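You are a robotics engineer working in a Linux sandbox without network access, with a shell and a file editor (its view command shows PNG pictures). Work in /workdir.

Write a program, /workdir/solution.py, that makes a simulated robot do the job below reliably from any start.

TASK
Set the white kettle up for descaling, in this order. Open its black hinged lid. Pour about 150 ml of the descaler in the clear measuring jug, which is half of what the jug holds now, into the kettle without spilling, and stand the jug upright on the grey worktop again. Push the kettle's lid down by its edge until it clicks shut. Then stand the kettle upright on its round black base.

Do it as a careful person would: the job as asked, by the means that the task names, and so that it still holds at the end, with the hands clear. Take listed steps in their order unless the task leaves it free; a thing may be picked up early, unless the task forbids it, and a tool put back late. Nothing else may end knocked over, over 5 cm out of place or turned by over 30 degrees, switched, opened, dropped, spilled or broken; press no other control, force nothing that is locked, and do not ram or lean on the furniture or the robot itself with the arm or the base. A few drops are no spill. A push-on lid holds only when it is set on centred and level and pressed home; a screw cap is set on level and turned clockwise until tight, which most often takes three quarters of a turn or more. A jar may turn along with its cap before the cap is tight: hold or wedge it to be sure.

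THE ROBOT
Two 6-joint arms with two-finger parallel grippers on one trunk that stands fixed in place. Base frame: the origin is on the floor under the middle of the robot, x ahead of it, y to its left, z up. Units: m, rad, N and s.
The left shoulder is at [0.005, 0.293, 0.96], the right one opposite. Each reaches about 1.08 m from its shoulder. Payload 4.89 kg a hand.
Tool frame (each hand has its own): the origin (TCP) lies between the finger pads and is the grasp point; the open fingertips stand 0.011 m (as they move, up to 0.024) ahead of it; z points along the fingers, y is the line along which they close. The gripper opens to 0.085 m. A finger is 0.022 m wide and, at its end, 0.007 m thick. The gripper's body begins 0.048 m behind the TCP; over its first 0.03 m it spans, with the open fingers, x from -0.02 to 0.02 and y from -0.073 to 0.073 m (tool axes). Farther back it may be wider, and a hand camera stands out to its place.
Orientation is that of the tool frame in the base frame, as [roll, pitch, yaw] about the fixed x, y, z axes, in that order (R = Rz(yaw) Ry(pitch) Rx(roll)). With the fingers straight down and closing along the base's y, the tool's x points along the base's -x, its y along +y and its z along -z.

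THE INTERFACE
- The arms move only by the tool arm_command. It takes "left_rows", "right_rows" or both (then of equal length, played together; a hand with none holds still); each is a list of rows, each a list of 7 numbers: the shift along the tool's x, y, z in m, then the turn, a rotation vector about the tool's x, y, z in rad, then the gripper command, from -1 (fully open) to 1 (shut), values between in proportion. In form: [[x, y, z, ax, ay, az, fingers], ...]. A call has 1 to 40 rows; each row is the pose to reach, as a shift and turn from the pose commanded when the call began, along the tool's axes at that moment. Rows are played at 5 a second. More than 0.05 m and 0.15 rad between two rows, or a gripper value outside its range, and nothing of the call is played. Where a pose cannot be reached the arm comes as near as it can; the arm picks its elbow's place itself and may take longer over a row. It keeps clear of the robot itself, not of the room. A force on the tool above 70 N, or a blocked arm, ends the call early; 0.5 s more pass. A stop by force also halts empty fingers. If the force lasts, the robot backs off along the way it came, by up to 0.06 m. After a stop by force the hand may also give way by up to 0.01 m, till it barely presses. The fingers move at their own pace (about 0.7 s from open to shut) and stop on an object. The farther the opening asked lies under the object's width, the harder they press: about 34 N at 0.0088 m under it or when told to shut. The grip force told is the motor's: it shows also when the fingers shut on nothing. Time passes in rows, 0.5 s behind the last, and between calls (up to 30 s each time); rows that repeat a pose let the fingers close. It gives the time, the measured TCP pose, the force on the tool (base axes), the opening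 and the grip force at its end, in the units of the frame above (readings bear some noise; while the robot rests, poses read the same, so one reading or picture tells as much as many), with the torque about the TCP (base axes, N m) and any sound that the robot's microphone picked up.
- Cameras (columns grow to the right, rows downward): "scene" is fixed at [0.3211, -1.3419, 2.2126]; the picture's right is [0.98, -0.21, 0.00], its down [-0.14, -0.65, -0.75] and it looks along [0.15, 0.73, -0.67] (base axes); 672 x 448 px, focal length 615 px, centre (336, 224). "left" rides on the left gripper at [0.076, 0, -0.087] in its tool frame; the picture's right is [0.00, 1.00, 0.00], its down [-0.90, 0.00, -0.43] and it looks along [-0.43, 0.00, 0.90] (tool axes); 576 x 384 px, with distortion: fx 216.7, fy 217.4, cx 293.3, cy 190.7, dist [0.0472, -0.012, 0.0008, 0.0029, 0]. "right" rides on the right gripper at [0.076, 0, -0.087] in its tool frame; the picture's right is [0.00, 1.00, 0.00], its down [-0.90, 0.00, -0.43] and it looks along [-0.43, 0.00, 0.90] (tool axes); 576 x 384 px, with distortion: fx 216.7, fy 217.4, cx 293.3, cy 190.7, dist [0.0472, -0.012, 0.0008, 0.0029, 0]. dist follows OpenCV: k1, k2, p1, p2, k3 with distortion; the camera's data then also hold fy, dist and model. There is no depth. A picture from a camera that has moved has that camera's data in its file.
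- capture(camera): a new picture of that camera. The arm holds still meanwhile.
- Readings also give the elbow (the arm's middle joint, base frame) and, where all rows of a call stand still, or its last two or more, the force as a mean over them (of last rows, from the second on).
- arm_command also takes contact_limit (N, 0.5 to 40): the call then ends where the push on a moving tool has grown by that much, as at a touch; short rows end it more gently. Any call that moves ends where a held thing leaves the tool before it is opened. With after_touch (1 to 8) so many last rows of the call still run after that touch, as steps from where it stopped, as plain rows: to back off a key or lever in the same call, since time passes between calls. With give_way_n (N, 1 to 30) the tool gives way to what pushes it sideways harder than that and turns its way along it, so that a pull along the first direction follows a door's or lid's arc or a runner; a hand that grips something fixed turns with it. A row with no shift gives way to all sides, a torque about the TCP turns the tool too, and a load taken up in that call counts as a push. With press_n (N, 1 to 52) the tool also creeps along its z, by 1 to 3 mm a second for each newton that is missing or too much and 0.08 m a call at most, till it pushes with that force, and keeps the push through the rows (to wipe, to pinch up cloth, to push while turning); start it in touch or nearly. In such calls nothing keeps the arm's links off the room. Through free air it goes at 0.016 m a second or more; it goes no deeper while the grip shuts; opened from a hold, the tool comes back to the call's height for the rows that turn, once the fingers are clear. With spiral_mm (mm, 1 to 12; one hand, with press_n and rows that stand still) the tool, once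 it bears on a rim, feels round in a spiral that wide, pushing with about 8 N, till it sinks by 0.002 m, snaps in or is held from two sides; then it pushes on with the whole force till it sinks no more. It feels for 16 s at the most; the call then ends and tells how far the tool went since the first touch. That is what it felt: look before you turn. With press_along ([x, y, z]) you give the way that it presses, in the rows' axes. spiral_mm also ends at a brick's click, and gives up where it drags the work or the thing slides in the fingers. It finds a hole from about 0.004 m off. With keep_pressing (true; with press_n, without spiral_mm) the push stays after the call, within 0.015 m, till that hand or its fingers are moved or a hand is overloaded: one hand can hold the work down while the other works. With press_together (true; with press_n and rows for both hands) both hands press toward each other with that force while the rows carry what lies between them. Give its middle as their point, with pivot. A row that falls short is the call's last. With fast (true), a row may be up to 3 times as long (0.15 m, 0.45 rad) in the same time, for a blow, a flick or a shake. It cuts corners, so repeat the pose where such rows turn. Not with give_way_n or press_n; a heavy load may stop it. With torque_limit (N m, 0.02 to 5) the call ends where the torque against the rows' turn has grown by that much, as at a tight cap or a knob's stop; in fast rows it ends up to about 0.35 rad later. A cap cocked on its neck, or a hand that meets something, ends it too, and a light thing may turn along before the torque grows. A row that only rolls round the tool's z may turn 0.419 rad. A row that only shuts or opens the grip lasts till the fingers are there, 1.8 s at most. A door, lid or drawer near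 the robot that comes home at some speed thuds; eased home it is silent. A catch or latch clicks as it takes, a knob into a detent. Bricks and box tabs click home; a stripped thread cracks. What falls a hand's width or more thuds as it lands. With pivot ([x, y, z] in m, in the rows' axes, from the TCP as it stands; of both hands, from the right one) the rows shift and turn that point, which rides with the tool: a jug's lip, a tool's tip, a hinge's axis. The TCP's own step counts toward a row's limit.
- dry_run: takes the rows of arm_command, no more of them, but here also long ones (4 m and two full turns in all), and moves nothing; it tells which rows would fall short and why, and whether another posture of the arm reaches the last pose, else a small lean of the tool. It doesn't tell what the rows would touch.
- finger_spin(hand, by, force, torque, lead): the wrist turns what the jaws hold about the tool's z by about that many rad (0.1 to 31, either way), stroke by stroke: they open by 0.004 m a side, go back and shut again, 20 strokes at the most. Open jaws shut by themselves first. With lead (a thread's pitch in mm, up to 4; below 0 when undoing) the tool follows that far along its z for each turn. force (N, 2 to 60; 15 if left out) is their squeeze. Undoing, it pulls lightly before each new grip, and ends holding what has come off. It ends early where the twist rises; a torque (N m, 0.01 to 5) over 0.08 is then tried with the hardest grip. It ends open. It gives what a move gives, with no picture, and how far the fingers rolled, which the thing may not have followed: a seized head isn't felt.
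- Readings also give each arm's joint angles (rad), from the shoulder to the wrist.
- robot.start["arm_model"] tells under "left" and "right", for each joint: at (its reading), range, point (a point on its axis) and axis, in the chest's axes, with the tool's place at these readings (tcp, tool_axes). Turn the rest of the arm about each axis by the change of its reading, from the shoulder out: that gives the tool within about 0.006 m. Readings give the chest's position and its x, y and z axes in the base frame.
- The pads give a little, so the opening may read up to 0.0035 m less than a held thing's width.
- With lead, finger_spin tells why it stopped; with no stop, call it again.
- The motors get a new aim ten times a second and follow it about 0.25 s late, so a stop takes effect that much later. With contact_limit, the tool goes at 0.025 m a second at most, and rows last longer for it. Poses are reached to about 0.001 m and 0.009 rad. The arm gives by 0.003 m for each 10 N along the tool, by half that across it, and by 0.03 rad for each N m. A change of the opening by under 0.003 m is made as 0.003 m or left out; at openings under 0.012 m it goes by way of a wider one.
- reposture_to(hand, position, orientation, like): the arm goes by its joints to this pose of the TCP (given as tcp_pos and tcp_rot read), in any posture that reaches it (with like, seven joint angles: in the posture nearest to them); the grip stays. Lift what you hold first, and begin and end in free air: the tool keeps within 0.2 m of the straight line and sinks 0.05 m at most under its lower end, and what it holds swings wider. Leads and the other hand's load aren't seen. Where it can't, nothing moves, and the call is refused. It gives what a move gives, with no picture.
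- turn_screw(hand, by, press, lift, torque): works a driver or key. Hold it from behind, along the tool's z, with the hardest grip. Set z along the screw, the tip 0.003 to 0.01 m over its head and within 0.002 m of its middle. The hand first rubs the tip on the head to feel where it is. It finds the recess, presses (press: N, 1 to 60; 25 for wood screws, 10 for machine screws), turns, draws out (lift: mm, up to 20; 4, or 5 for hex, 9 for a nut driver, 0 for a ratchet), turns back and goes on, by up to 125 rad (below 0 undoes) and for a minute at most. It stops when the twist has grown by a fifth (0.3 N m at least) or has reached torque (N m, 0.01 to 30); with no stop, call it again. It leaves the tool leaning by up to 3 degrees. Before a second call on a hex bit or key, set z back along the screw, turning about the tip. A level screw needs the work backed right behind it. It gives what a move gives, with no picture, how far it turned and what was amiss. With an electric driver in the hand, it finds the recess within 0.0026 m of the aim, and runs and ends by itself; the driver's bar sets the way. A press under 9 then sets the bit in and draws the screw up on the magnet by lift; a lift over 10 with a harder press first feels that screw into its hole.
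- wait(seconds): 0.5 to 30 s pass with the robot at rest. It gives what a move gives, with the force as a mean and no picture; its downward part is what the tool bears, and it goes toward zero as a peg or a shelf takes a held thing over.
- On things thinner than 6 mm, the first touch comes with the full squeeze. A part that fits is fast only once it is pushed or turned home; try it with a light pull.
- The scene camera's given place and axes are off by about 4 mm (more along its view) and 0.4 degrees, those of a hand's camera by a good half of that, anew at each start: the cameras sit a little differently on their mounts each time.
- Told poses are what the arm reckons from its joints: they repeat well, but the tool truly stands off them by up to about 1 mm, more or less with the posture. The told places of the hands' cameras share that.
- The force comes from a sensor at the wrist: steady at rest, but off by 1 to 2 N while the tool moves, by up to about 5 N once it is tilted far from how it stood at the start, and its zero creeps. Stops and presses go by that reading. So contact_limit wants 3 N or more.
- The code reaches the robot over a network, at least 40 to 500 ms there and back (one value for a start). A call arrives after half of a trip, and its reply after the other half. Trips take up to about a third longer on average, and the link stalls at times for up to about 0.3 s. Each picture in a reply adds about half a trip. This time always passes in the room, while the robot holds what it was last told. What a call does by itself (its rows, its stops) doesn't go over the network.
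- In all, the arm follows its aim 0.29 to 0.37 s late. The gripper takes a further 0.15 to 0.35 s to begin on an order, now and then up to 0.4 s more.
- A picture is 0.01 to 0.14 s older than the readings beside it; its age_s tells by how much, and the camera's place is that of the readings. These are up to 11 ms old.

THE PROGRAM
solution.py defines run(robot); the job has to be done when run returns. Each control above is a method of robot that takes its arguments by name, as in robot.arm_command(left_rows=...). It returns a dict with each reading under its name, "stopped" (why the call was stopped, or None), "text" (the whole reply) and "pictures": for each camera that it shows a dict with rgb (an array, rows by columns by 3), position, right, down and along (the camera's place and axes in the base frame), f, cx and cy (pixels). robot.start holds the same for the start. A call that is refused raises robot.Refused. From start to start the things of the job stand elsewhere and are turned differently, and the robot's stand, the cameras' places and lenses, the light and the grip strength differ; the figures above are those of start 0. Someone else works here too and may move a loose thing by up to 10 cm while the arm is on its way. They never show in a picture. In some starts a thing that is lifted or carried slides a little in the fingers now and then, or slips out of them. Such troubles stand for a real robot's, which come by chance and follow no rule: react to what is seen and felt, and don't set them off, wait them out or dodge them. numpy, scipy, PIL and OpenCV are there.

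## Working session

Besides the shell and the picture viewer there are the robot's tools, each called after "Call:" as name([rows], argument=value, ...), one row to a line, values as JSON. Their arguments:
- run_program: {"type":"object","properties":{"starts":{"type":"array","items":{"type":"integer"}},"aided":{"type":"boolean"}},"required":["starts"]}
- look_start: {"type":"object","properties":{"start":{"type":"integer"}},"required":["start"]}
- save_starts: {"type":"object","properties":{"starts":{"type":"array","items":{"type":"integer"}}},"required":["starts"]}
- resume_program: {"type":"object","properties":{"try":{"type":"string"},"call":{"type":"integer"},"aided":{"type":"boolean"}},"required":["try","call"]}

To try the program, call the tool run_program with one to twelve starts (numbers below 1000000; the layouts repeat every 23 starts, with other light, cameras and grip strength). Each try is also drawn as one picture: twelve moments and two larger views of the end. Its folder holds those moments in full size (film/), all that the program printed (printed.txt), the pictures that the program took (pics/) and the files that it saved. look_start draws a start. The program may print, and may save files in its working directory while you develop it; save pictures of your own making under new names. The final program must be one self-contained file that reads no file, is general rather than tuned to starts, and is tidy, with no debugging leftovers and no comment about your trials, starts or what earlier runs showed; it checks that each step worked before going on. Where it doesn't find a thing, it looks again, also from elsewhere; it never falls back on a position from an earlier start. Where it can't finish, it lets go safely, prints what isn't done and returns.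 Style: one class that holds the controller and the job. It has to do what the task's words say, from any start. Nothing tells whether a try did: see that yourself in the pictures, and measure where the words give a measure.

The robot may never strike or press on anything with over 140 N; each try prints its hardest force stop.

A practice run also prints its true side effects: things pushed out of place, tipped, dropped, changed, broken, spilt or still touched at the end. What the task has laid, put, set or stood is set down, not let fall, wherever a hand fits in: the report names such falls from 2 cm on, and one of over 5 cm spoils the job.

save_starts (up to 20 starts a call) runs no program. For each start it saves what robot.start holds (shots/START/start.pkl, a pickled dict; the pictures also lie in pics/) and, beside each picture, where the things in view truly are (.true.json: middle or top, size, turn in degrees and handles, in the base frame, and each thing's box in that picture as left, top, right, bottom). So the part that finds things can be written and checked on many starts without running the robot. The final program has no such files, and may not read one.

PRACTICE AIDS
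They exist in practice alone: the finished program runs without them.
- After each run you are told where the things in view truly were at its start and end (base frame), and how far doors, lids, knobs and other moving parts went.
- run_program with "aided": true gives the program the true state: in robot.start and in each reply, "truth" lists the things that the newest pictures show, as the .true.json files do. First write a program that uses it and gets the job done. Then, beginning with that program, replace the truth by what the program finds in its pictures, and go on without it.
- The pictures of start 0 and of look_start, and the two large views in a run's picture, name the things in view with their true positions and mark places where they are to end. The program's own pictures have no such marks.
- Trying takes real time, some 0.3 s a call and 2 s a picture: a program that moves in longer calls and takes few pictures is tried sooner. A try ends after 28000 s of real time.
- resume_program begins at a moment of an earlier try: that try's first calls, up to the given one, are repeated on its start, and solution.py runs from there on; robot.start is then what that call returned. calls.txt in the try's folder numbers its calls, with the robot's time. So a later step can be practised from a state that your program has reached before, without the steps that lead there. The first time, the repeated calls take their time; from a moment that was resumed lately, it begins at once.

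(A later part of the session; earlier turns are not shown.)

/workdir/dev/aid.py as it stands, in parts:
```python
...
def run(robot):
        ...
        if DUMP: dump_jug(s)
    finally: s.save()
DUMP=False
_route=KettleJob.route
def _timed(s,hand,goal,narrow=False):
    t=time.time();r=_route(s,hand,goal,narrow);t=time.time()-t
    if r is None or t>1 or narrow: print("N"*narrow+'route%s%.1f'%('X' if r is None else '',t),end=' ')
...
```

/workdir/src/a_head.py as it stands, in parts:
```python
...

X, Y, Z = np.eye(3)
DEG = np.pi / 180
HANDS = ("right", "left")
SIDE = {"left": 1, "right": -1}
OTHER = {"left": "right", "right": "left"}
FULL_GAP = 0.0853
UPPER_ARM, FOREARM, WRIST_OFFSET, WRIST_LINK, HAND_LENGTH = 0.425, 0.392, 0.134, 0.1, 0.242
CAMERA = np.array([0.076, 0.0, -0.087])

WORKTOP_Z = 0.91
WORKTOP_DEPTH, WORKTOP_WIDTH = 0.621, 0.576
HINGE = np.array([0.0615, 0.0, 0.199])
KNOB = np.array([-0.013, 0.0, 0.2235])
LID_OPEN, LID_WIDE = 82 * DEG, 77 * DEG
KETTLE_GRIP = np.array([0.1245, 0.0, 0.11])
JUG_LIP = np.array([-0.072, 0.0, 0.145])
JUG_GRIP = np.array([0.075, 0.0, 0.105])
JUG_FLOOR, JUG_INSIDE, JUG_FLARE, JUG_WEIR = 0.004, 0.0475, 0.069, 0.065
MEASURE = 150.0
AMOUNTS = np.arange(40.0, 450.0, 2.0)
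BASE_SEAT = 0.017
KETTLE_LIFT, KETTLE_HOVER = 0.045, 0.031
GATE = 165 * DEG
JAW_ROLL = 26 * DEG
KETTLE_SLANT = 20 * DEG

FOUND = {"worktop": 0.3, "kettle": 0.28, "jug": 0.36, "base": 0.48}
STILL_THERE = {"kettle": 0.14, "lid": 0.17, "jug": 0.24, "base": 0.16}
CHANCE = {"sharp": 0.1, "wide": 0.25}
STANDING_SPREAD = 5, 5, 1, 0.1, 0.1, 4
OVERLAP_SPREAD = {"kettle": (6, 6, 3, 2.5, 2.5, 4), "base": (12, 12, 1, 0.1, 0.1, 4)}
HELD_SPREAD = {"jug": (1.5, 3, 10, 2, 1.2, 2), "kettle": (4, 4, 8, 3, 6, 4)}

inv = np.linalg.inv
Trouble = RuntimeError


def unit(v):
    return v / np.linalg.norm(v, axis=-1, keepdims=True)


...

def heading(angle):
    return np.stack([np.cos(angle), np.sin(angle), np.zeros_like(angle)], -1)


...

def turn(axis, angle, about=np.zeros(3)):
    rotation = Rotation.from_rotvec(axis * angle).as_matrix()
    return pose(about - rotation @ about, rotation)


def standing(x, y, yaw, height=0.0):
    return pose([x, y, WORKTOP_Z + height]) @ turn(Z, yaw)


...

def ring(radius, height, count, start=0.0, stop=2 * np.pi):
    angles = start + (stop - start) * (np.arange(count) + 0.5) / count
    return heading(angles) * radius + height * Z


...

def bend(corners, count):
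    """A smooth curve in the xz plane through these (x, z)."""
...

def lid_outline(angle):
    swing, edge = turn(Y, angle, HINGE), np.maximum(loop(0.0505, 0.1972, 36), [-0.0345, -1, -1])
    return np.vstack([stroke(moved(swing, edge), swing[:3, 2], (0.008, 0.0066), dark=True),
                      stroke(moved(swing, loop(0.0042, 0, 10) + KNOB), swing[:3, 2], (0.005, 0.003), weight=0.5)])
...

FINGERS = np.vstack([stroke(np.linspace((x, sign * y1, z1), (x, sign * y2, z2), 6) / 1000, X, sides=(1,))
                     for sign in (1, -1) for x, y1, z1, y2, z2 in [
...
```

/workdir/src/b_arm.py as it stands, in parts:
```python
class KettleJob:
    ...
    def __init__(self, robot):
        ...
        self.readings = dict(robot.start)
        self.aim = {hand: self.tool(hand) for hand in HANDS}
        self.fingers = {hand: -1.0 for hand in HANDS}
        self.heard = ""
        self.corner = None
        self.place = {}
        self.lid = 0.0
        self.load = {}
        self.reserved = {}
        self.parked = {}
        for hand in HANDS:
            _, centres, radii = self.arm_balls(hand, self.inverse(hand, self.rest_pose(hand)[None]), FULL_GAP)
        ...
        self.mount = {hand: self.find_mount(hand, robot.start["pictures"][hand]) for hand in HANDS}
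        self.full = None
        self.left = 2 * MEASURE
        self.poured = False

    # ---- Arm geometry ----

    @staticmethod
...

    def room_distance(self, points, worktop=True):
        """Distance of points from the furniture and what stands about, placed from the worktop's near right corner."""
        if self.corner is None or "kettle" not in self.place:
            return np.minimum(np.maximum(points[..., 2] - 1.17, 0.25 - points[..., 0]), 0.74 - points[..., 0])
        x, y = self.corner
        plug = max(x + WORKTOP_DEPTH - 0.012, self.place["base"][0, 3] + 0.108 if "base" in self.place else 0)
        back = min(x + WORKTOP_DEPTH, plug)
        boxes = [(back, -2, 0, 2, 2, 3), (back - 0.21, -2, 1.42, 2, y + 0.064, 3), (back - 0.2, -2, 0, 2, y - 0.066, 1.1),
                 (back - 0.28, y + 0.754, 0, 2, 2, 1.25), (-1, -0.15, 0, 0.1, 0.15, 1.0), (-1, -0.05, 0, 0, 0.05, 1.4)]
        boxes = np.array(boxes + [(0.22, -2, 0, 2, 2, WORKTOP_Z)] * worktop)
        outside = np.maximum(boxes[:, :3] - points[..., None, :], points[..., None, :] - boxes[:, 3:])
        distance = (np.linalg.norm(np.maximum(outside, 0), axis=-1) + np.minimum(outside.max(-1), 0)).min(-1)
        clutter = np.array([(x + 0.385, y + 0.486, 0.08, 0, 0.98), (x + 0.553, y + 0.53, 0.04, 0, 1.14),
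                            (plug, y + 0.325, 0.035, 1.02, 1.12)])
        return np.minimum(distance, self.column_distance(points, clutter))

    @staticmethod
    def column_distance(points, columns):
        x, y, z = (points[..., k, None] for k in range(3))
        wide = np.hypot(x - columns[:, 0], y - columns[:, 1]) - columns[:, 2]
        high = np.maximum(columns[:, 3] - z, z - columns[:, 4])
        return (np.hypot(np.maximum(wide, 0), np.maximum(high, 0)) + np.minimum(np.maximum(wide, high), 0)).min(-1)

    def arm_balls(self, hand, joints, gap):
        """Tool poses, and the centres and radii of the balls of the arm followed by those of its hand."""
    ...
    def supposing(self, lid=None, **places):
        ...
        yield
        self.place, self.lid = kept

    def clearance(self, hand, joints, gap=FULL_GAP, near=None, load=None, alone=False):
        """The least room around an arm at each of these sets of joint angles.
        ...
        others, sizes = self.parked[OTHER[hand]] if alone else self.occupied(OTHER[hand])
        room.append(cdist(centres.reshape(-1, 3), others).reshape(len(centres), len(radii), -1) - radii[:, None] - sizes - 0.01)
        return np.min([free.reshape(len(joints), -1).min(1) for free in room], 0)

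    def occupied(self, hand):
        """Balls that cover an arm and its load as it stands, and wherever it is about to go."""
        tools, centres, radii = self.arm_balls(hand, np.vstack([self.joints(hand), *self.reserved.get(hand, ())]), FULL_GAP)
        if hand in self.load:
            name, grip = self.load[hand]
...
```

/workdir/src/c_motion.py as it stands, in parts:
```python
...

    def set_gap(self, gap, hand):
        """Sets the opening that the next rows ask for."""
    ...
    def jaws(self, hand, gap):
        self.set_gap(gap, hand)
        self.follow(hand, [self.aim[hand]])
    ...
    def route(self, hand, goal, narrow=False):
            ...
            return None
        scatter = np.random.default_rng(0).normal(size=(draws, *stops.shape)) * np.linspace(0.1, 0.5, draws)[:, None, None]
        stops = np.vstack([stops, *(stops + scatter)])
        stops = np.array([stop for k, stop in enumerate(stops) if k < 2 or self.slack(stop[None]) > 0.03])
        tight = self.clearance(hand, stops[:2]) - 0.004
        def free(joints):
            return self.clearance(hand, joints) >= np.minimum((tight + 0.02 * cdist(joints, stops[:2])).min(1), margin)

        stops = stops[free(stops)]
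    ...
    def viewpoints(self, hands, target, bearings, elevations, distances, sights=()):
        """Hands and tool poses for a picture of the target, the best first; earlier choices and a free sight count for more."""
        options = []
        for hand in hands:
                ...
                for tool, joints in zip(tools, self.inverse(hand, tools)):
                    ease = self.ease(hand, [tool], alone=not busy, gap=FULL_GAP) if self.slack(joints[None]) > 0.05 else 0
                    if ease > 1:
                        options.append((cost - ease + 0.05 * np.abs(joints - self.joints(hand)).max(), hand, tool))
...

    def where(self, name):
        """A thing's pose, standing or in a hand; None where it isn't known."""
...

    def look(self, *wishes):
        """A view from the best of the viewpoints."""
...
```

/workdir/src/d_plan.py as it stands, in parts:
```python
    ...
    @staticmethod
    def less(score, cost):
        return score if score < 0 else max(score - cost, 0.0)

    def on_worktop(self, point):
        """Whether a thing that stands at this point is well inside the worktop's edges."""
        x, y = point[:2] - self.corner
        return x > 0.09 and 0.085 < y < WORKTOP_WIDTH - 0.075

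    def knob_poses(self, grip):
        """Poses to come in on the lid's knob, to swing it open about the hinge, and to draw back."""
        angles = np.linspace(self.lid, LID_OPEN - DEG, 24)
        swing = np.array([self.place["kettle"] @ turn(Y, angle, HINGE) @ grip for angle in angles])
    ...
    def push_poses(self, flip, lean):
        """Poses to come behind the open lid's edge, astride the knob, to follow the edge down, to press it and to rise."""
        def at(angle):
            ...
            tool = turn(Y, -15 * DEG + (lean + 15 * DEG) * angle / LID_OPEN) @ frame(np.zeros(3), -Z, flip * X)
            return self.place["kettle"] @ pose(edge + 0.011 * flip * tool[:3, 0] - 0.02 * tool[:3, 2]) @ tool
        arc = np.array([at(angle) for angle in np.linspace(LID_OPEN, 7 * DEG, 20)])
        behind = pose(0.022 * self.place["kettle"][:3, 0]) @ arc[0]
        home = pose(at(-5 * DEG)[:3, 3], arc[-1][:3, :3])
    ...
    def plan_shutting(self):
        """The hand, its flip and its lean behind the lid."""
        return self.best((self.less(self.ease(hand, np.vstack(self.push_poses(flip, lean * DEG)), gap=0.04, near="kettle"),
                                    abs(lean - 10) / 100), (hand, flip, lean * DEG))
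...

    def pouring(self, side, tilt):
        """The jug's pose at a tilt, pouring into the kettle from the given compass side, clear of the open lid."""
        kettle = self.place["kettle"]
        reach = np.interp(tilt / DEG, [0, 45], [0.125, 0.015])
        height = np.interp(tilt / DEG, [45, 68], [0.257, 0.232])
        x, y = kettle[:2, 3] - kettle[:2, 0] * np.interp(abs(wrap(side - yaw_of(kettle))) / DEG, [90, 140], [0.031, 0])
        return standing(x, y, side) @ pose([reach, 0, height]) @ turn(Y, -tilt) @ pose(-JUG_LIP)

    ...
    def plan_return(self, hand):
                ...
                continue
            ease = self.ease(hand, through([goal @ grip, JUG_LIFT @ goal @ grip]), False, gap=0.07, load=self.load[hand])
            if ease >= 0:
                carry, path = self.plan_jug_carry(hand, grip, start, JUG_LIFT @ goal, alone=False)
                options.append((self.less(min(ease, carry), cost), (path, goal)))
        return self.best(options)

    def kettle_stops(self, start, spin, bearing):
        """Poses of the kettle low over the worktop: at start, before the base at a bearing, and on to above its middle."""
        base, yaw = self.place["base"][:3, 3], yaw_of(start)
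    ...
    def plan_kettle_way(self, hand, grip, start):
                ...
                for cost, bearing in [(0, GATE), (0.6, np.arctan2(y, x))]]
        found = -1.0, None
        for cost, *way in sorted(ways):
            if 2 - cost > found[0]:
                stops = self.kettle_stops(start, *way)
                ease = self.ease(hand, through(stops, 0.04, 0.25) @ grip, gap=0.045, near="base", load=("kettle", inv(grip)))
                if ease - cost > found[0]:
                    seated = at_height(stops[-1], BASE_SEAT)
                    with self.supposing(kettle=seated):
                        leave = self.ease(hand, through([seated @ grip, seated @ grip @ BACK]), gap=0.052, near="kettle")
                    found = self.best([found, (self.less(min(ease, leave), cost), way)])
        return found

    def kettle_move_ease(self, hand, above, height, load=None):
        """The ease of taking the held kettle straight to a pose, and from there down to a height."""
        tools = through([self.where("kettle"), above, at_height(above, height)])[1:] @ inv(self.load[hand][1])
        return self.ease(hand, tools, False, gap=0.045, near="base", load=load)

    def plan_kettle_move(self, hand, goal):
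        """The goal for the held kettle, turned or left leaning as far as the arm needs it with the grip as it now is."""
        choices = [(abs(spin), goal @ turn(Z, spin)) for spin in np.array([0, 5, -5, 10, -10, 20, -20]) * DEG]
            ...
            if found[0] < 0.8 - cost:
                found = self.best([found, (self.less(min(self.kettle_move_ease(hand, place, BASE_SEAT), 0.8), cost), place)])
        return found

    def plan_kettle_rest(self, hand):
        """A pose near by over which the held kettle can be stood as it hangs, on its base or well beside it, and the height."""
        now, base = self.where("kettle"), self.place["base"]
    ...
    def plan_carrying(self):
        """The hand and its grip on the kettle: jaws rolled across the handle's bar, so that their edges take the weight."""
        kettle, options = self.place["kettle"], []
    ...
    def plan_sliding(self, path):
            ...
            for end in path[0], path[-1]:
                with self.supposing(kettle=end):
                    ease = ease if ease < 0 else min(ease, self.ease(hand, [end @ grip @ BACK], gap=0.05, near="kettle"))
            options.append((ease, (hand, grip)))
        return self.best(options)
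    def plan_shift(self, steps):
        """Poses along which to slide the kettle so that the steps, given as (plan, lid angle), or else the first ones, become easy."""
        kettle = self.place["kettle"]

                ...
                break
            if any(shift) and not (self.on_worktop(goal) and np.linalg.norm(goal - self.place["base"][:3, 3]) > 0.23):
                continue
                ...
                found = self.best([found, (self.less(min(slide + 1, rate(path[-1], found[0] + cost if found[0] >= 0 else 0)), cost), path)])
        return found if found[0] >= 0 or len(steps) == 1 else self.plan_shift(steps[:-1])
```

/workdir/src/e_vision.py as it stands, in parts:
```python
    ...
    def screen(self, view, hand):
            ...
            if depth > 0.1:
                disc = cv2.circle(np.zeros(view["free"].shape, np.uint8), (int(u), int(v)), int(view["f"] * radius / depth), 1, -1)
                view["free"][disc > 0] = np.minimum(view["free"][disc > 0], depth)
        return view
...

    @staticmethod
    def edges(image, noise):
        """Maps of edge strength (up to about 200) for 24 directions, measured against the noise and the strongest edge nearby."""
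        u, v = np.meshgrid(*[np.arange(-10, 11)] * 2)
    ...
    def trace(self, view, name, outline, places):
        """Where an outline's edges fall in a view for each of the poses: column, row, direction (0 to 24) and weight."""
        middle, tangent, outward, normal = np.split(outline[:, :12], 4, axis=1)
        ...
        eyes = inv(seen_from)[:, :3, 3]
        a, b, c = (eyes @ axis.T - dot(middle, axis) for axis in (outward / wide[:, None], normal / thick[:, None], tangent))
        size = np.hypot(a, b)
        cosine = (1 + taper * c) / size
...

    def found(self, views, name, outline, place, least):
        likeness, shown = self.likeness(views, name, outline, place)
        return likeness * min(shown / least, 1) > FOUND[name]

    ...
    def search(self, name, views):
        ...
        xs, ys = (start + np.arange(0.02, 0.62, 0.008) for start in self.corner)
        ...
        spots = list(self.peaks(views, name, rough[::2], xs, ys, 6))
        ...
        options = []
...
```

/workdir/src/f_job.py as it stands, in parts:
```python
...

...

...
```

```bash
cd /workdir; dev/mk.sh aid; dev/mockall.sh > /tmp/mock_before.txt 2>&1; cat /tmp/mock_before.txt | cut -c1-80; cp -r src /tmp/src_before_tidy; cd src; python3 - <<'E'
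import sys;sys.path.insert(0,'../dev')
from ed import *
between('a_head.py','X, Y, Z = np.eye(3)','inv = np.linalg.inv','''X, Y, Z = np.eye(3)
DEG = np.pi / 180

# The robot; CAMERA is a hand camera's place in its tool frame.
HANDS = ("right", "left")
SIDE = {"left": 1, "right": -1}
OTHER = {"left": "right", "right": "left"}
FULL_GAP = 0.0853
UPPER_ARM, FOREARM, WRIST_OFFSET, WRIST_LINK, HAND_LENGTH = 0.425, 0.392, 0.134, 0.1, 0.242
CAMERA = np.array([0.076, 0.0, -0.087])

# Sizes of the worktop, the kettle, its base and the jug, and points on them in their own frames.
WORKTOP_Z = 0.91
WORKTOP_DEPTH, WORKTOP_WIDTH = 0.621, 0.576
HINGE = np.array([0.0615, 0.0, 0.199])
KNOB = np.array([-0.013, 0.0, 0.2235])
LID_OPEN, LID_WIDE = 82 * DEG, 77 * DEG
KETTLE_GRIP = np.array([0.1245, 0.0, 0.11])
BASE_SEAT = 0.017
JUG_LIP = np.array([-0.072, 0.0, 0.145])
JUG_GRIP = np.array([0.075, 0.0, 0.105])
JUG_FLOOR, JUG_INSIDE, JUG_FLARE, JUG_WEIR = 0.004, 0.0475, 0.069, 0.065

# Millilitres: what is to be poured, and what the jug may hold.
MEASURE = 150.0
AMOUNTS = np.arange(40.0, 450.0, 2.0)

# Carrying the kettle: its heights, the bearing from which it comes to its base, and the hand's angles on its handle.
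KETTLE_LIFT, KETTLE_HOVER = 0.045, 0.031
GATE = 165 * DEG
JAW_ROLL, KETTLE_SLANT = 26 * DEG, 20 * DEG

# Mean edge strengths under an outline: to find a thing, to confirm it, and what chance gives.
FOUND = {"worktop": 0.3, "kettle": 0.28, "jug": 0.36, "base": 0.48}
STILL_THERE = {"kettle": 0.14, "lid": 0.17, "jug": 0.24, "base": 0.16}
CHANCE = {"sharp": 0.1, "wide": 0.25}

# How far a thing may be off its supposed pose: mm along its axes and degrees about them.
STANDING_SPREAD = 5, 5, 1, 0.1, 0.1, 4
OVERLAP_SPREAD = {"kettle": (6, 6, 3, 2.5, 2.5, 4), "base": (12, 12, 1, 0.1, 0.1, 4)}
HELD_SPREAD = {"jug": (1.5, 3, 10, 2, 1.2, 2), "kettle": (4, 4, 8, 3, 6, 4)}

''')
sub('a_head.py','def bend(corners, count):','def curve(corners, count):')
s=open('a_head.py').read();s=s[:s.index('FINGERS = ')]+'''# Outlines by which things are known in the pictures. Finger edges are (x, y1, z1, y2, z2) in mm of the tool frame.
FINGER_EDGES = [(11.7, 72.9, -51.6, 74.2, -40), (11.7, 72.7, -35.8, 68.8, -34.2), (5.2, 68.5, -31.8, 62.7, -29.6),
                (4.2, 58.3, -19.8, 58.2, 1.8), (-12.8, 43.6, 9.2, 43.7, -23.9), (17.7, 29.9, -48.4, 20.6, -59.3),
                (18.2, 12.9, -53, 7.6, -53.1), (9.2, 49.5, 9.7, 44.9, 9.7)]
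FINGERS = np.vstack([stroke(np.linspace((x, sign * y1, z1), (x, sign * y2, z2), 6) / 1000, X, sides=(1,))
                     for sign in (1, -1) for x, y1, z1, y2, z2 in FINGER_EDGES])
WORKTOP_EDGES = [stroke(np.linspace(start, end, 38), Z, sides=(1,), dark=True)
                 for start, end in [(0.5 * Y, 0 * Y), (0 * X, 0.45 * X)]]
KETTLE_SPOUT = 0.0214, 0.0145, 0.0038, 0.0008, 0
JUG_SPOUT = 0.0115, 0.0088, 0.0022, 0.0005, 0
KETTLE_HANDLE = [(0.0696, 0.178), (0.0996, 0.179), (0.121, 0.159), (0.1236, 0.121), (0.1263, 0.071), (0.1146, 0.048),
                 (0.0856, 0.04)]
JUG_HANDLE = [(0.062, 0.135), (0.079, 0.136), (0.091, 0.129), (0.0954, 0.12), (0.0925, 0.037)]
KETTLE_SWITCH = np.outer(np.linspace(0.1055, 0.1275, 4), heading(-60 * DEG)) + 0.021 * Z
ROUND_PARTS = {
    "kettle": np.vstack([
        wall(0.0814, -0.11, 0.012, 0.18, 14),
        stroke(loop(0.0791, 0.0104, 40), Z, (0.0021, 0.0062), (1, -1), dark=True, facing=True, weight=0.7)]),
    "jug": np.vstack([
        wall(0.05, JUG_FLARE, 0.004, 0.13, 14),
        stroke(loop(0.0486, 0.0028, 36), Z, (0.002, 0.002), facing=True)]),
    "base": stroke(loop(0.0858, 0.012, 48), Z, (0.0052, 0.0128), dark=True)}
RIMS = {
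    "kettle": np.vstack([
        stroke(loop(0.0552, 0.1944, 48, KETTLE_SPOUT), Z, dark=True),
        stroke(loop(0.0572, 0.1945, 48, KETTLE_SPOUT), Z, (0.0024, 0.0024), weight=0.5)]),
    "jug": stroke(loop(0.059, 0.145, 48, JUG_SPOUT), Z, (0.001, 0.0006), (1, -1), weight=0.5)}
HANDLES = {
    "kettle": np.vstack([
        stroke(curve(KETTLE_HANDLE, 22), Y, (0.011, 0.011), (1, -1), dark=True),
        stroke(KETTLE_SWITCH, Z, (0.0134, 0.004), (1, -1), dark=True)]),
    "jug": stroke(curve(JUG_HANDLE, 16), Y, (0.006, 0.0098), (1, -1))}


'''
open('a_head.py','w').write(s)
sub('a_head.py','''def heading(angle):
''','''def heading(angle):
    """The level unit vector at a bearing."""
''')
sub('a_head.py','''def turn(axis, angle, about=np.zeros(3)):
''','''def turn(axis, angle, about=np.zeros(3)):
    """The turn by an angle round an axis through a point."""
''')
sub('a_head.py','''def standing(x, y, yaw, height=0.0):
''','''def standing(x, y, yaw, height=0.0):
    """An upright pose on or over the worktop."""
''')
sub('a_head.py','''def ring(radius, height, count, start=0.0, stop=2 * np.pi):
    angles = start + (stop - start) * (np.arange(count) + 0.5) / count
    return heading(angles) * radius + height * Z
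''','''def ring(radius, height, count):
    """Points on a level circle round z."""
    return heading(2 * np.pi * (np.arange(count) + 0.5) / count) * radius + height * Z
''')
sub('a_head.py','''def lid_outline(angle):
''','''def lid_outline(angle):
    """The edge and the knob of the kettle's lid, opened by an angle."""
''')

sub('b_arm.py','''        self.aim = {hand: self.tool(hand) for hand in HANDS}
        self.fingers = {hand: -1.0 for hand in HANDS}
        self.heard = ""
        self.corner = None
        self.place = {}
        self.lid = 0.0
        self.load = {}
        self.reserved = {}
        self.parked = {}
''','''        self.aim = {hand: self.tool(hand) for hand in HANDS}  # the commanded tool poses
        self.fingers = {hand: -1.0 for hand in HANDS}
        self.heard = ""
        self.corner = None  # x and y of the worktop's near right corner
        self.place = {}  # where each thing stands, or last stood
        self.lid = 0.0  # the angle by which the lid is open
        self.load = {}  # for a hand that carries: the thing's name and its pose in the tool frame
        self.reserved = {}  # joint angles that an arm is about to pass through
        self.parked = {}  # balls that cover an arm at rest
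''')
sub('b_arm.py','''        self.full = None
        self.left = 2 * MEASURE
''','''        self.full = None  # millilitres in the jug before pouring
        self.remaining = 2 * MEASURE  # millilitres in it now
''')
between('b_arm.py','    def room_distance(','    @staticmethod\n    def column_distance','''    def room_distance(self, points, worktop=True):
        """Distance of points from the furniture and what stands about, placed from the worktop's corner.

        Until the worktop and the kettle are found, all that lies low or far ahead counts as taken.
        """
        if self.corner is None or "kettle" not in self.place:
            return np.minimum(np.maximum(points[..., 2] - 1.17, 0.25 - points[..., 0]), 0.74 - points[..., 0])
        x, y = self.corner
        plug = max(x + WORKTOP_DEPTH - 0.012, self.place["base"][0, 3] + 0.108 if "base" in self.place else 0)
        back = min(x + WORKTOP_DEPTH, plug)
        boxes = [(back, -2, 0, 2, 2, 3),  # wall
                 (back - 0.21, -2, 1.42, 2, y + 0.064, 3),  # shelf
                 (back - 0.2, -2, 0, 2, y - 0.066, 1.1),  # spares cabinet
                 (back - 0.28, y + 0.754, 0, 2, 2, 1.25),  # tap
                 (-1, -0.15, 0, 0.1, 0.15, 1.0), (-1, -0.05, 0, 0, 0.05, 1.4)]  # the robot's trunk
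        boxes = np.array(boxes + [(0.22, -2, 0, 2, 2, WORKTOP_Z)] * worktop)
        outside = np.maximum(boxes[:, :3] - points[..., None, :], points[..., None, :] - boxes[:, 3:])
        distance = (np.linalg.norm(np.maximum(outside, 0), axis=-1) + np.minimum(outside.max(-1), 0)).min(-1)
        clutter = np.array([(x + 0.385, y + 0.486, 0.08, 0, 0.98),  # cloth
                            (x + 0.553, y + 0.53, 0.04, 0, 1.14),  # bottle
                            (plug, y + 0.325, 0.035, 1.02, 1.12)])
        return np.minimum(distance, self.column_distance(points, clutter))

''')
sub('b_arm.py','''        room.append(cdist(centres.reshape(-1, 3), others).reshape(len(centres), len(radii), -1) - radii[:, None] - sizes - 0.01)
''','''        between = cdist(centres.reshape(-1, 3), others).reshape(len(centres), len(radii), -1)
        room.append(between - radii[:, None] - sizes - 0.01)
''')
sub('b_arm.py','''        tools, centres, radii = self.arm_balls(hand, np.vstack([self.joints(hand), *self.reserved.get(hand, ())]), FULL_GAP)
''','''        joints = np.vstack([self.joints(hand), *self.reserved.get(hand, ())])
        tools, centres, radii = self.arm_balls(hand, joints, FULL_GAP)
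''')
sub('b_arm.py','''        yield
        self.place, self.lid = kept
''','''        try:
            yield
        finally:
            self.place, self.lid = kept
''')

sub('c_motion.py','''    def set_gap(self, gap, hand):''','''    def set_gap(self, hand, gap):''')
s=open('c_motion.py').read().replace('self.set_gap(gap, hand)','self.set_gap(hand, gap)');open('c_motion.py','w').write(s)
sub('c_motion.py','''        scatter = np.random.default_rng(0).normal(size=(draws, *stops.shape)) * np.linspace(0.1, 0.5, draws)[:, None, None]
        stops = np.vstack([stops, *(stops + scatter)])
''','''        scatter = np.random.default_rng(0).normal(size=(draws, *stops.shape))
        stops = np.vstack([stops, *(stops + scatter * np.linspace(0.1, 0.5, draws)[:, None, None])])
''')
sub('c_motion.py','''            return self.clearance(hand, joints) >= np.minimum((tight + 0.02 * cdist(joints, stops[:2])).min(1), margin)
''','''            needed = (tight + 0.02 * cdist(joints, stops[:2])).min(1)
            return self.clearance(hand, joints) >= np.minimum(needed, margin)
''')
sub('c_motion.py','''        """Hands and tool poses for a picture of the target, the best first; earlier choices and a free sight count for more."""
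''','''        """Hands and tool poses for a picture of the target, the best first.

        Earlier choices count for more, and so does a free sight of the points in sights.
        """
''')
sub('c_motion.py','''                    ease = self.ease(hand, [tool], alone=not busy, gap=FULL_GAP) if self.slack(joints[None]) > 0.05 else 0
''','''                    ease = self.ease(hand, [tool], alone=not busy) if self.slack(joints[None]) > 0.05 else 0
''')
s=open('c_motion.py').read();i=s.index('    @staticmethod\n    def need(');open('c_motion.py','w').write(s[:i])
sub('c_motion.py','''    @staticmethod
    def viewpoint(''','''    # ---- Viewpoints ----

    @staticmethod
    def viewpoint(''')
s=open('c_motion.py').read();i=s.index('    def where(');j=s.index('    def look(');w=s[i:j];open('c_motion.py','w').write(s[:i]+s[j:])
sub('b_arm.py','    # ---- Arm geometry ----\n',w+'    # ---- Arm geometry ----\n')

sub('d_plan.py','''    def less(score, cost):
        return score if score < 0 else max(score - cost, 0.0)
''','''    def less(score, cost):
        """The score less a cost, which alone never rules a way out."""
        return score if score < 0 else max(score - cost, 0.0)

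    @staticmethod
    def need(plan, purpose):
        """The plan's choice; it is trouble if there is no way."""
        if plan[0] < 0:
            raise Trouble("no way to " + purpose)
        return plan[1]
''')
sub('d_plan.py','''"""Poses to come behind the open lid's edge, astride the knob, to follow the edge down, to press it and to rise."""''',
 '''"""Poses to come behind the lid's edge, astride the knob, to follow the edge down, to press it and to rise."""''')
sub('d_plan.py','''            return self.place["kettle"] @ pose(edge + 0.011 * flip * tool[:3, 0] - 0.02 * tool[:3, 2]) @ tool
''','''            return self.place["kettle"] @ pose(edge + 0.011 * flip * tool[:3, 0] - 0.02 * tool[:3, 2]) @ tool

''')
between('d_plan.py','        return self.best((self.less(self.ease(hand, np.vstack(self.push_poses','    def pouring(','''        options = []
        for hand, flip, lean in itertools.product(HANDS, (-1, 1), (10, -15)):
            ease = self.ease(hand, np.vstack(self.push_poses(flip, lean * DEG)), gap=0.04, near="kettle")
            options.append((self.less(ease, abs(lean - 10) / 100), (hand, flip, lean * DEG)))
        return self.best(options)

''')
sub('d_plan.py','''        x, y = kettle[:2, 3] - kettle[:2, 0] * np.interp(abs(wrap(side - yaw_of(kettle))) / DEG, [90, 140], [0.031, 0])
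''','''        off_lid = np.interp(abs(wrap(side - yaw_of(kettle))) / DEG, [90, 140], [0.031, 0])
        x, y = kettle[:2, 3] - off_lid * kettle[:2, 0]
''')
sub('d_plan.py','''            ease = self.ease(hand, through([goal @ grip, JUG_LIFT @ goal @ grip]), False, gap=0.07, load=self.load[hand])
''','''            lowering = through([goal @ grip, JUG_LIFT @ goal @ grip])
            ease = self.ease(hand, lowering, alone=False, gap=0.07, load=self.load[hand])
''')
sub('d_plan.py','"""Poses of the kettle low over the worktop: at start, before the base at a bearing, and on to above its middle."""','"""Poses of the carried kettle: over its start, before the base at a bearing, and on to over its middle."""')
between('d_plan.py','        found = -1.0, None\n        for cost, *way in sorted(ways):','    def kettle_move_ease','''        found = -1.0, None
        for cost, *way in sorted(ways):
            if 2 - cost <= found[0]:
                break
            stops = self.kettle_stops(start, *way)
            tools = through(stops, 0.04, 0.25) @ grip
            ease = self.ease(hand, tools, gap=0.045, near="base", load=("kettle", inv(grip)))
            if ease - cost > found[0]:
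                seated = at_height(stops[-1], BASE_SEAT)
                with self.supposing(kettle=seated):
                    leave = self.ease(hand, through([seated @ grip, seated @ grip @ BACK]), gap=0.052, near="kettle")
                found = self.best([found, (self.less(min(ease, leave), cost), way)])
        return found

''')
sub('d_plan.py','return self.ease(hand, tools, False, gap=0.045','return self.ease(hand, tools, alone=False, gap=0.045')
sub('d_plan.py','"""The goal for the held kettle, turned or left leaning as far as the arm needs it with the grip as it now is."""','"""The goal for the held kettle, turned or left leaning as far as the arm needs it with its present grip."""')
sub('d_plan.py','''                found = self.best([found, (self.less(min(self.kettle_move_ease(hand, place, BASE_SEAT), 0.8), cost), place)])
''','''                ease = min(self.kettle_move_ease(hand, place, BASE_SEAT), 0.8)
                found = self.best([found, (self.less(ease, cost), place)])
''')
sub('d_plan.py','"""A pose near by over which the held kettle can be stood as it hangs, on its base or well beside it, and the height."""','"""A pose near by from which to lower the held kettle, on to its base or well beside it, and to what height."""')
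sub('d_plan.py','''"""The hand and its grip on the kettle: jaws rolled across the handle's bar, so that their edges take the weight."""''','''"""The hand and its grip on the kettle: jaws rolled across the handle, so that their edges take the weight."""''')
sub('d_plan.py','''                with self.supposing(kettle=end):
                    ease = ease if ease < 0 else min(ease, self.ease(hand, [end @ grip @ BACK], gap=0.05, near="kettle"))
''','''                if ease >= 0:
                    with self.supposing(kettle=end):
                        ease = min(ease, self.ease(hand, [end @ grip @ BACK], gap=0.05, near="kettle"))
''')
sub('d_plan.py','''        """Poses along which to slide the kettle so that the steps, given as (plan, lid angle), or else the first ones, become easy."""
''','''        """Poses along which to slide the kettle so that the steps become easy; None where it best stays.

        The steps are given as (plan, lid angle). Where no place serves them all, the last ones are left out.
        """
''')
between('d_plan.py','            if any(shift) and not (self.on_worktop(goal) and','        return found if found[0] >= 0 or','''            off_base = np.linalg.norm(goal - self.place["base"][:3, 3]) > 0.23
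            if any(shift) and not (self.on_worktop(goal) and off_base):
                continue
            path = np.array([pose(share * np.array(shift)) @ kettle @ turn(Z, share * spin)
                             for share in np.linspace(0, 1, 13)])
            slide = self.plan_sliding(path)[0]
            if slide >= 0:
                ease = min(slide + 1, rate(path[-1], found[0] + cost if found[0] >= 0 else 0))
                found = self.best([found, (self.less(ease, cost), path)])
''')

sub('e_vision.py','''                disc = cv2.circle(np.zeros(view["free"].shape, np.uint8), (int(u), int(v)), int(view["f"] * radius / depth), 1, -1)
''','''                disc = np.zeros(view["free"].shape, np.uint8)
                cv2.circle(disc, (int(u), int(v)), int(view["f"] * radius / depth), 1, -1)
''')
sub('e_vision.py','"""Maps of edge strength (up to about 200) for 24 directions, measured against the noise and the strongest edge nearby."""','"""Maps of edge strength for 24 directions, as 200ths of the strongest edge or the noise nearby."""')
sub('e_vision.py','''"""Where an outline's edges fall in a view for each of the poses: column, row, direction (0 to 24) and weight."""''','''"""Where an outline's edges fall in a view, for each pose: column, row, direction (0 to 24) and weight."""''')
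sub('e_vision.py','''        a, b, c = (eyes @ axis.T - dot(middle, axis) for axis in (outward / wide[:, None], normal / thick[:, None], tangent))
''','''        axes = outward / wide[:, None], normal / thick[:, None], tangent
        a, b, c = (eyes @ axis.T - dot(middle, axis) for axis in axes)  # the eye, seen from a bar of radius 1
''')
sub('e_vision.py','''        rough = np.vstack([ROUND_PARTS[name], RIMS[name][RIMS[name][:, 0] > -0.04]]) if name in RIMS else ROUND_PARTS[name]
''','''        rough = ROUND_PARTS[name]
        if name in RIMS:
            rough = np.vstack([rough, RIMS[name][RIMS[name][:, 0] > -0.04]])
''')
sub('e_vision.py','''        pivot, spread = (inv(self.load[hand][1])[:3, 3], HELD_SPREAD[name]) if hand else (0.1 * Z, self.freedom(name, places[0]))
''','''        pivot = inv(self.load[hand][1])[:3, 3] if hand else 0.1 * Z
        spread = HELD_SPREAD[name] if hand else self.freedom(name, places[0])
''')
sub('e_vision.py','''        hand = next((hand for hand, (held, _) in self.load.items() if held == name), None)
        outline, places = self.outline(name), [self.where(name)]
''','''        hand, outline, places = self.holder(name), self.outline(name), [self.where(name)]
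''')
between('b_arm.py','    def where(','    # ---- Arm geometry','''    def holder(self, name):
        """The hand that carries a thing, or None."""
        return next((hand for hand, (held, _) in self.load.items() if held == name), None)

    def where(self, name):
        """A thing's pose, standing or in a hand; None where it isn't known."""
        hand = self.holder(name)
        return self.aim[hand] @ self.load[hand][1] if hand else self.place.get(name)

''')
sub('e_vision.py','''        if self.likeness(views, name, self.outline(name), self.where(name))[1] >= least and not self.refit(name, views):
            if name not in [held for held, _ in self.load.values()]:
''','''        _, shown = self.likeness(views, name, self.outline(name), self.where(name))
        if shown >= least and not self.refit(name, views):
            if not self.holder(name):
''')
sub('e_vision.py','''"""How well the edge of the liquid's darker, greener surface shows in a view of the jug, for each of the AMOUNTS."""''','''"""For each of the AMOUNTS, how well the edge of the liquid's darker, greener surface shows in the jug."""''')
sub('e_vision.py','''    def found(self, views, name, outline, place, least):
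''','''    def found(self, views, name, outline, place, least):
        """Whether the outline lies on clear edges; where less than least of it shows, they count for less."""
''')

between('f_job.py','    def survey(','    def watch(','''    def survey(self):
        """Looks over the worktop from one place after another until everything not in a hand is found."""
        hands = [hand for hand in HANDS if hand not in self.load]
        names = [name for name in ("base", "kettle", "jug") if not self.holder(name)]
        views = []
        for count, (x, y, bearing) in enumerate([(0.52, -0.1, -140), (0.5, 0.14, 140), (0.7, -0.08, -110),
                                                 (0.6, 0.05, 100), (0.5, -0.05, 180), (0.62, 0.1, -160)], 1):
            hand = hands[0] if bearing < 0 else hands[-1]
            bearings = (bearing + np.array([0, 30, -30, 60, -60])) * DEG
            elevations = (65, 78) if count < 3 else (52, 65, 78)
            try:
                views.append(self.look([hand], np.array([x, y, 1.0]), bearings, elevations, (0.42, 0.47)))
            except Trouble as trouble:
                print("Skipping a view:", trouble)
            if len(views) >= 3 and (self.corner or self.find_corner(views)):
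                if all(self.search(name, views) for name in names):
                    self.check_lid(views)
                    return
        raise Trouble("not everything is to be seen")

    def inspect(self, name):
        """Looks at a standing thing from above and aside, best with the nearer hand, and confirms its place."""
        place = self.place[name]
        hands = sorted(HANDS, key=lambda hand: apart(self.aim[hand], place)[0])
        bearings = yaw_of(place) + np.array([110, -110, 80, -80, 140, -140, 180, 40, -40]) * DEG
        height, elevations = {"kettle": (0.17, (58, 72)), "jug": (0.06, (55, 70))}[name]
        target, sights = place[:3, 3] + height * Z, moved(place, ring(0.055, 0.05, 6)) if name == "jug" else ()
        views = [self.look(hands, target, bearings, elevations, (0.27, 0.33), sights)]
        self.confirm(name, views)
        if name == "kettle":
            self.check_lid(views)

''')
sub('f_job.py','''"""Brings the free hand's camera to bear on the target, if there is room clear of where the working hand will go."""''','''"""Turns the free hand's camera on the target, if there is room clear of the working hand's coming poses."""''')
s=open('f_job.py').read().replace('self.left','self.remaining');open('f_job.py','w').write(s)
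between('f_job.py','    def pour(','    def shut_lid(','''    def bring_jug(self):
        """Takes the jug and carries it to the kettle, watched by the other hand. Gives the hand and the side."""
        hand, grip = self.need(self.plan_pouring(), "pour")
        self.take(hand, "jug", grip, 0.07, (0.04, 0.058))
        self.load[hand] = "jug", inv(grip)
        self.check_hold(hand)
        kettle, start = self.place["kettle"], JUG_LIFT @ self.place["jug"]
        side = self.need(self.plan_pouring_side(hand, grip, start), "pour")
        path = self.need(self.plan_jug_carry(hand, grip, start, self.pouring(side, 0)), "carry the jug")
        tipping = [self.pouring(side, tilt * DEG) for tilt in (20, 40, 60, 74)]
        sweep = np.array([self.place["jug"], *path[::2], *tipping]) @ grip
        bearings = side + np.array([90, -90, 120, -120, 60, -60, 150, -150, 180]) * DEG
        self.watch(hand, sweep, kettle[:3, 3] + 0.17 * Z, bearings, (35, 48, 22, 60), moved(kettle, ring(0.06, 0.2, 8)))
        for leg in [pose(0.025 * Z) @ self.place["jug"]], path[:9], path[9:]:
            self.check_kettle(hand)
            self.carry(hand, leg)
            self.check_hold(hand)
        return hand, side

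    def pour(self):
        """Pours the measure into the kettle and stands the jug on the worktop again."""
        if not self.poured:
            self.open_lid()
            self.inspect("jug")
            self.make_easy((self.plan_pouring, LID_OPEN))
            hand, side = self.bring_jug()
            self.meter(hand, side)
            self.poured = True
            self.put_jug_back(hand)
        self.inspect("jug")
        print(f"Poured {self.full - self.remaining:.0f} ml of {self.full:.0f} ml.")

''')
sub('f_job.py','''    def open_lid(self):
''','''    def open_lid(self):
        """Swings the lid open by its knob, after standing the kettle so that the whole job is within reach."""
''')
sub('f_job.py','''    def shut_lid(self):
''','''    def shut_lid(self):
        """Pushes the lid down by its edge till it is home."""
''')
sub('f_job.py','''        return level_distance(self.place["kettle"], self.place["base"]) < 0.01 and tilt_of(self.place["kettle"]) < 4.5 * DEG
''','''        kettle = self.place["kettle"]
        return level_distance(kettle, self.place["base"]) < 0.01 and tilt_of(kettle) < 4.5 * DEG
''')
between('f_job.py','    def seat_kettle(','    def insist(','''    def bring_kettle(self, hand, start, way):
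        """Carries the kettle stop by stop, correcting by sight, till it hangs over its base. Gives that pose."""
        stops, touches = self.kettle_stops(start, *way), 0
        self.carry(hand, stops[:1], 0.008)
        for count in range(10):
            self.follow_kettle(hand)
            ahead = self.kettle_stops(start, *way)[min(count, len(stops) - 1):count + 2]
            leg = [self.need(self.plan_kettle_move(hand, stop), "carry the kettle on") for stop in ahead]
            distance, twist = apart(self.where("kettle"), leg[-1])
            touches += self.carry(hand, leg, 0.01, 0.05, touch=25) if count else self.carry(hand, leg, 0.02, 0.08)
            if touches > 2 or np.hypot(*self.force(hand)[:2]) > 25:
                raise Trouble("something holds the kettle back")
            if len(leg) == 1 and max(distance / 0.005, twist / (3 * DEG)) < count / 2 - 1:
                break
        return leg[-1]

    def seat_kettle(self):
        """Stands the kettle on its base, watched by the other hand."""
        self.shut_lid()
        if self.seated():
            return
        self.make_easy((self.plan_carrying, 0))
        hand, grip = self.need(self.plan_carrying(), "carry the kettle")
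        self.take(hand, "kettle", grip, 0.052, (0.022, 0.046))
        self.load[hand] = "kettle", inv(grip)
        start, base = self.place["kettle"], self.place["base"]
        way = self.need(self.plan_kettle_way(hand, grip, start), "carry the kettle")
        stops = self.kettle_stops(start, *way)
        sights = moved(base, np.vstack([ring(0.088, 0.02, 8), ring(0.06, 0.12, 3), ring(0.06, 0.24, 3)]))
        bearings = -SIDE[hand] * np.array([110, 90, 130, 150, 170, 190, 70]) * DEG
        sweep = [*(through(stops, 0.07, 0.4) @ grip), stops[-1] @ grip @ BACK]
        self.watch(hand, sweep, base[:3, 3] + [-0.05, 0, 0.11], bearings, (32, 45, 58), sights)
        self.set_down(hand, at_height(self.bring_kettle(hand, start, way), BASE_SEAT))
        if not (self.follow_kettle(hand) and self.seated()):
            raise Trouble("the kettle isn't seen to sit on its base")

''')
between('f_job.py','    def run(self):','\n\ndef run(robot)','''    def withdraw(self):
        """Sets down what may still be held and parks both arms."""
        for hand in HANDS:
            for _ in range(3):
                with contextlib.suppress(Trouble, self.robot.Refused):
                    if self.load or self.readings["stopped"]:
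                        self.recover()
                    self.park(hand)
                    break

    def run(self):
        steps = [("opening the lid", self.open_lid), ("pouring the descaler", self.pour),
                 ("shutting the lid", self.shut_lid), ("standing the kettle on its base", self.seat_kettle)]
        while steps and self.insist(steps[0][1]):
            steps.pop(0)
        self.withdraw()
        print("Not done: " + ", ".join(name for name, _ in steps) + "." if steps else "Done.")
''')
E
cd ..; dev/mk.sh; awk 'length>120 {print FILENAME":"FNR": "$0}' src/*.py; tail -30 solution.py
```

```text
0: slide4 W P W Done.   sim 226 calls 89 cpu 18.7 
1: W P W Done.   sim 188 calls 77 cpu 4.3 
2: slide4 W P W Done.   sim 222 calls 88 cpu 5.8 
3: slide4 Nroute2.1 route4.4 W Nroute0.5 route2.4 P W Done.   sim 225 calls 89 c
4: slide4 W P W Done.   sim 210 calls 87 cpu 9.0 
5: W P W Done.   sim 180 calls 76 cpu 3.3 
6: slide4 W P W Done.   sim 207 calls 84 cpu 4.1 
7: slide4 W P W Done.   sim 202 calls 84 cpu 15.0 
8: slide4 W P W Done.   sim 202 calls 85 cpu 8.6 
9: slide4 W P W Done.   sim 210 calls 85 cpu 21.1 
10: slide4 W P W Done.   sim 205 calls 84 cpu 16.9 
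11: slide4 W P W Done.   sim 215 calls 86 cpu 15.7 
12: slide4 W P W Done.   sim 207 calls 86 cpu 5.9 
13: slide4 W P W Done.   sim 210 calls 84 cpu 7.0 
14: slide4 route1.1 W route1.1 P W Done.   sim 220 calls 87 cpu 5.8 
15: slide4 W P W Done.   sim 206 calls 83 cpu 4.1 
16: slide4 W P W Done.   sim 219 calls 87 cpu 8.8 
17: slide4 W P W Done.   sim 196 calls 82 cpu 3.5 
18: slide4 W P W Done.   sim 203 calls 84 cpu 3.2 
19: W P W Done.   sim 188 calls 77 cpu 3.9 
20: slide4 W P W Done.   sim 211 calls 86 cpu 4.5 
21: W P W Done.   sim 176 calls 75 cpu 3.4 
22: slide4 W P W Done.   sim 210 calls 84 cpu 16.0 
                    self.recover()
                if attempt or not self.place:
                    self.survey()
                step()
                return True
            except (Trouble, self.robot.Refused) as trouble:
                print(f"Trouble at {self.readings['time']:.0f} s: {trouble}.")
        return False

    def withdraw(self):
        """Sets down what may still be held and parks both arms."""
        for hand in HANDS:
            for _ in range(3):
                with contextlib.suppress(Trouble, self.robot.Refused):
                    if self.load or self.readings["stopped"]:
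                        self.recover()
                    self.park(hand)
                    break

    def run(self):
        steps = [("opening the lid", self.open_lid), ("pouring the descaler", self.pour),
                 ("shutting the lid", self.shut_lid), ("standing the kettle on its base", self.seat_kettle)]
        while steps and self.insist(steps[0][1]):
            steps.pop(0)
        self.withdraw()
        print("Not done: " + ", ".join(name for name, _ in steps) + "." if steps else "Done.")


def run(robot):
    KettleJob(robot).run()
```

```bash
cd /workdir/src; python3 - <<'E'
import sys;sys.path.insert(0,'../dev')
from ed import *
between('f_job.py','    def withdraw(','    def run(self):','''    def withdraw(self, troubled):
        """Parks both arms; after trouble it first sets down what is held and frees the hands."""
        for attempt in range(3):
            with contextlib.suppress(Trouble, self.robot.Refused):
                if troubled or attempt:
                    self.recover()
                for hand in HANDS:
                    self.park(hand)
                return

''')
sub('f_job.py','self.withdraw()','self.withdraw(troubled=bool(steps))')
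E
cd ..; grep -n "\.left\b\|bend(\|ring(" dev/aid.py dev/mock.py dev/mc.py dev/x4.py; dev/mk.sh aid; dev/mockall.sh > /tmp/mock_after.txt 2>&1; diff <(sed 's/cpu.*//; s/route[0-9.]*//g' /tmp/mock_before.txt) <(sed 's/cpu.*//; s/route[0-9.]*//g' /tmp/mock_after.txt) && echo same; dev/mk.sh
```

```text
same
```

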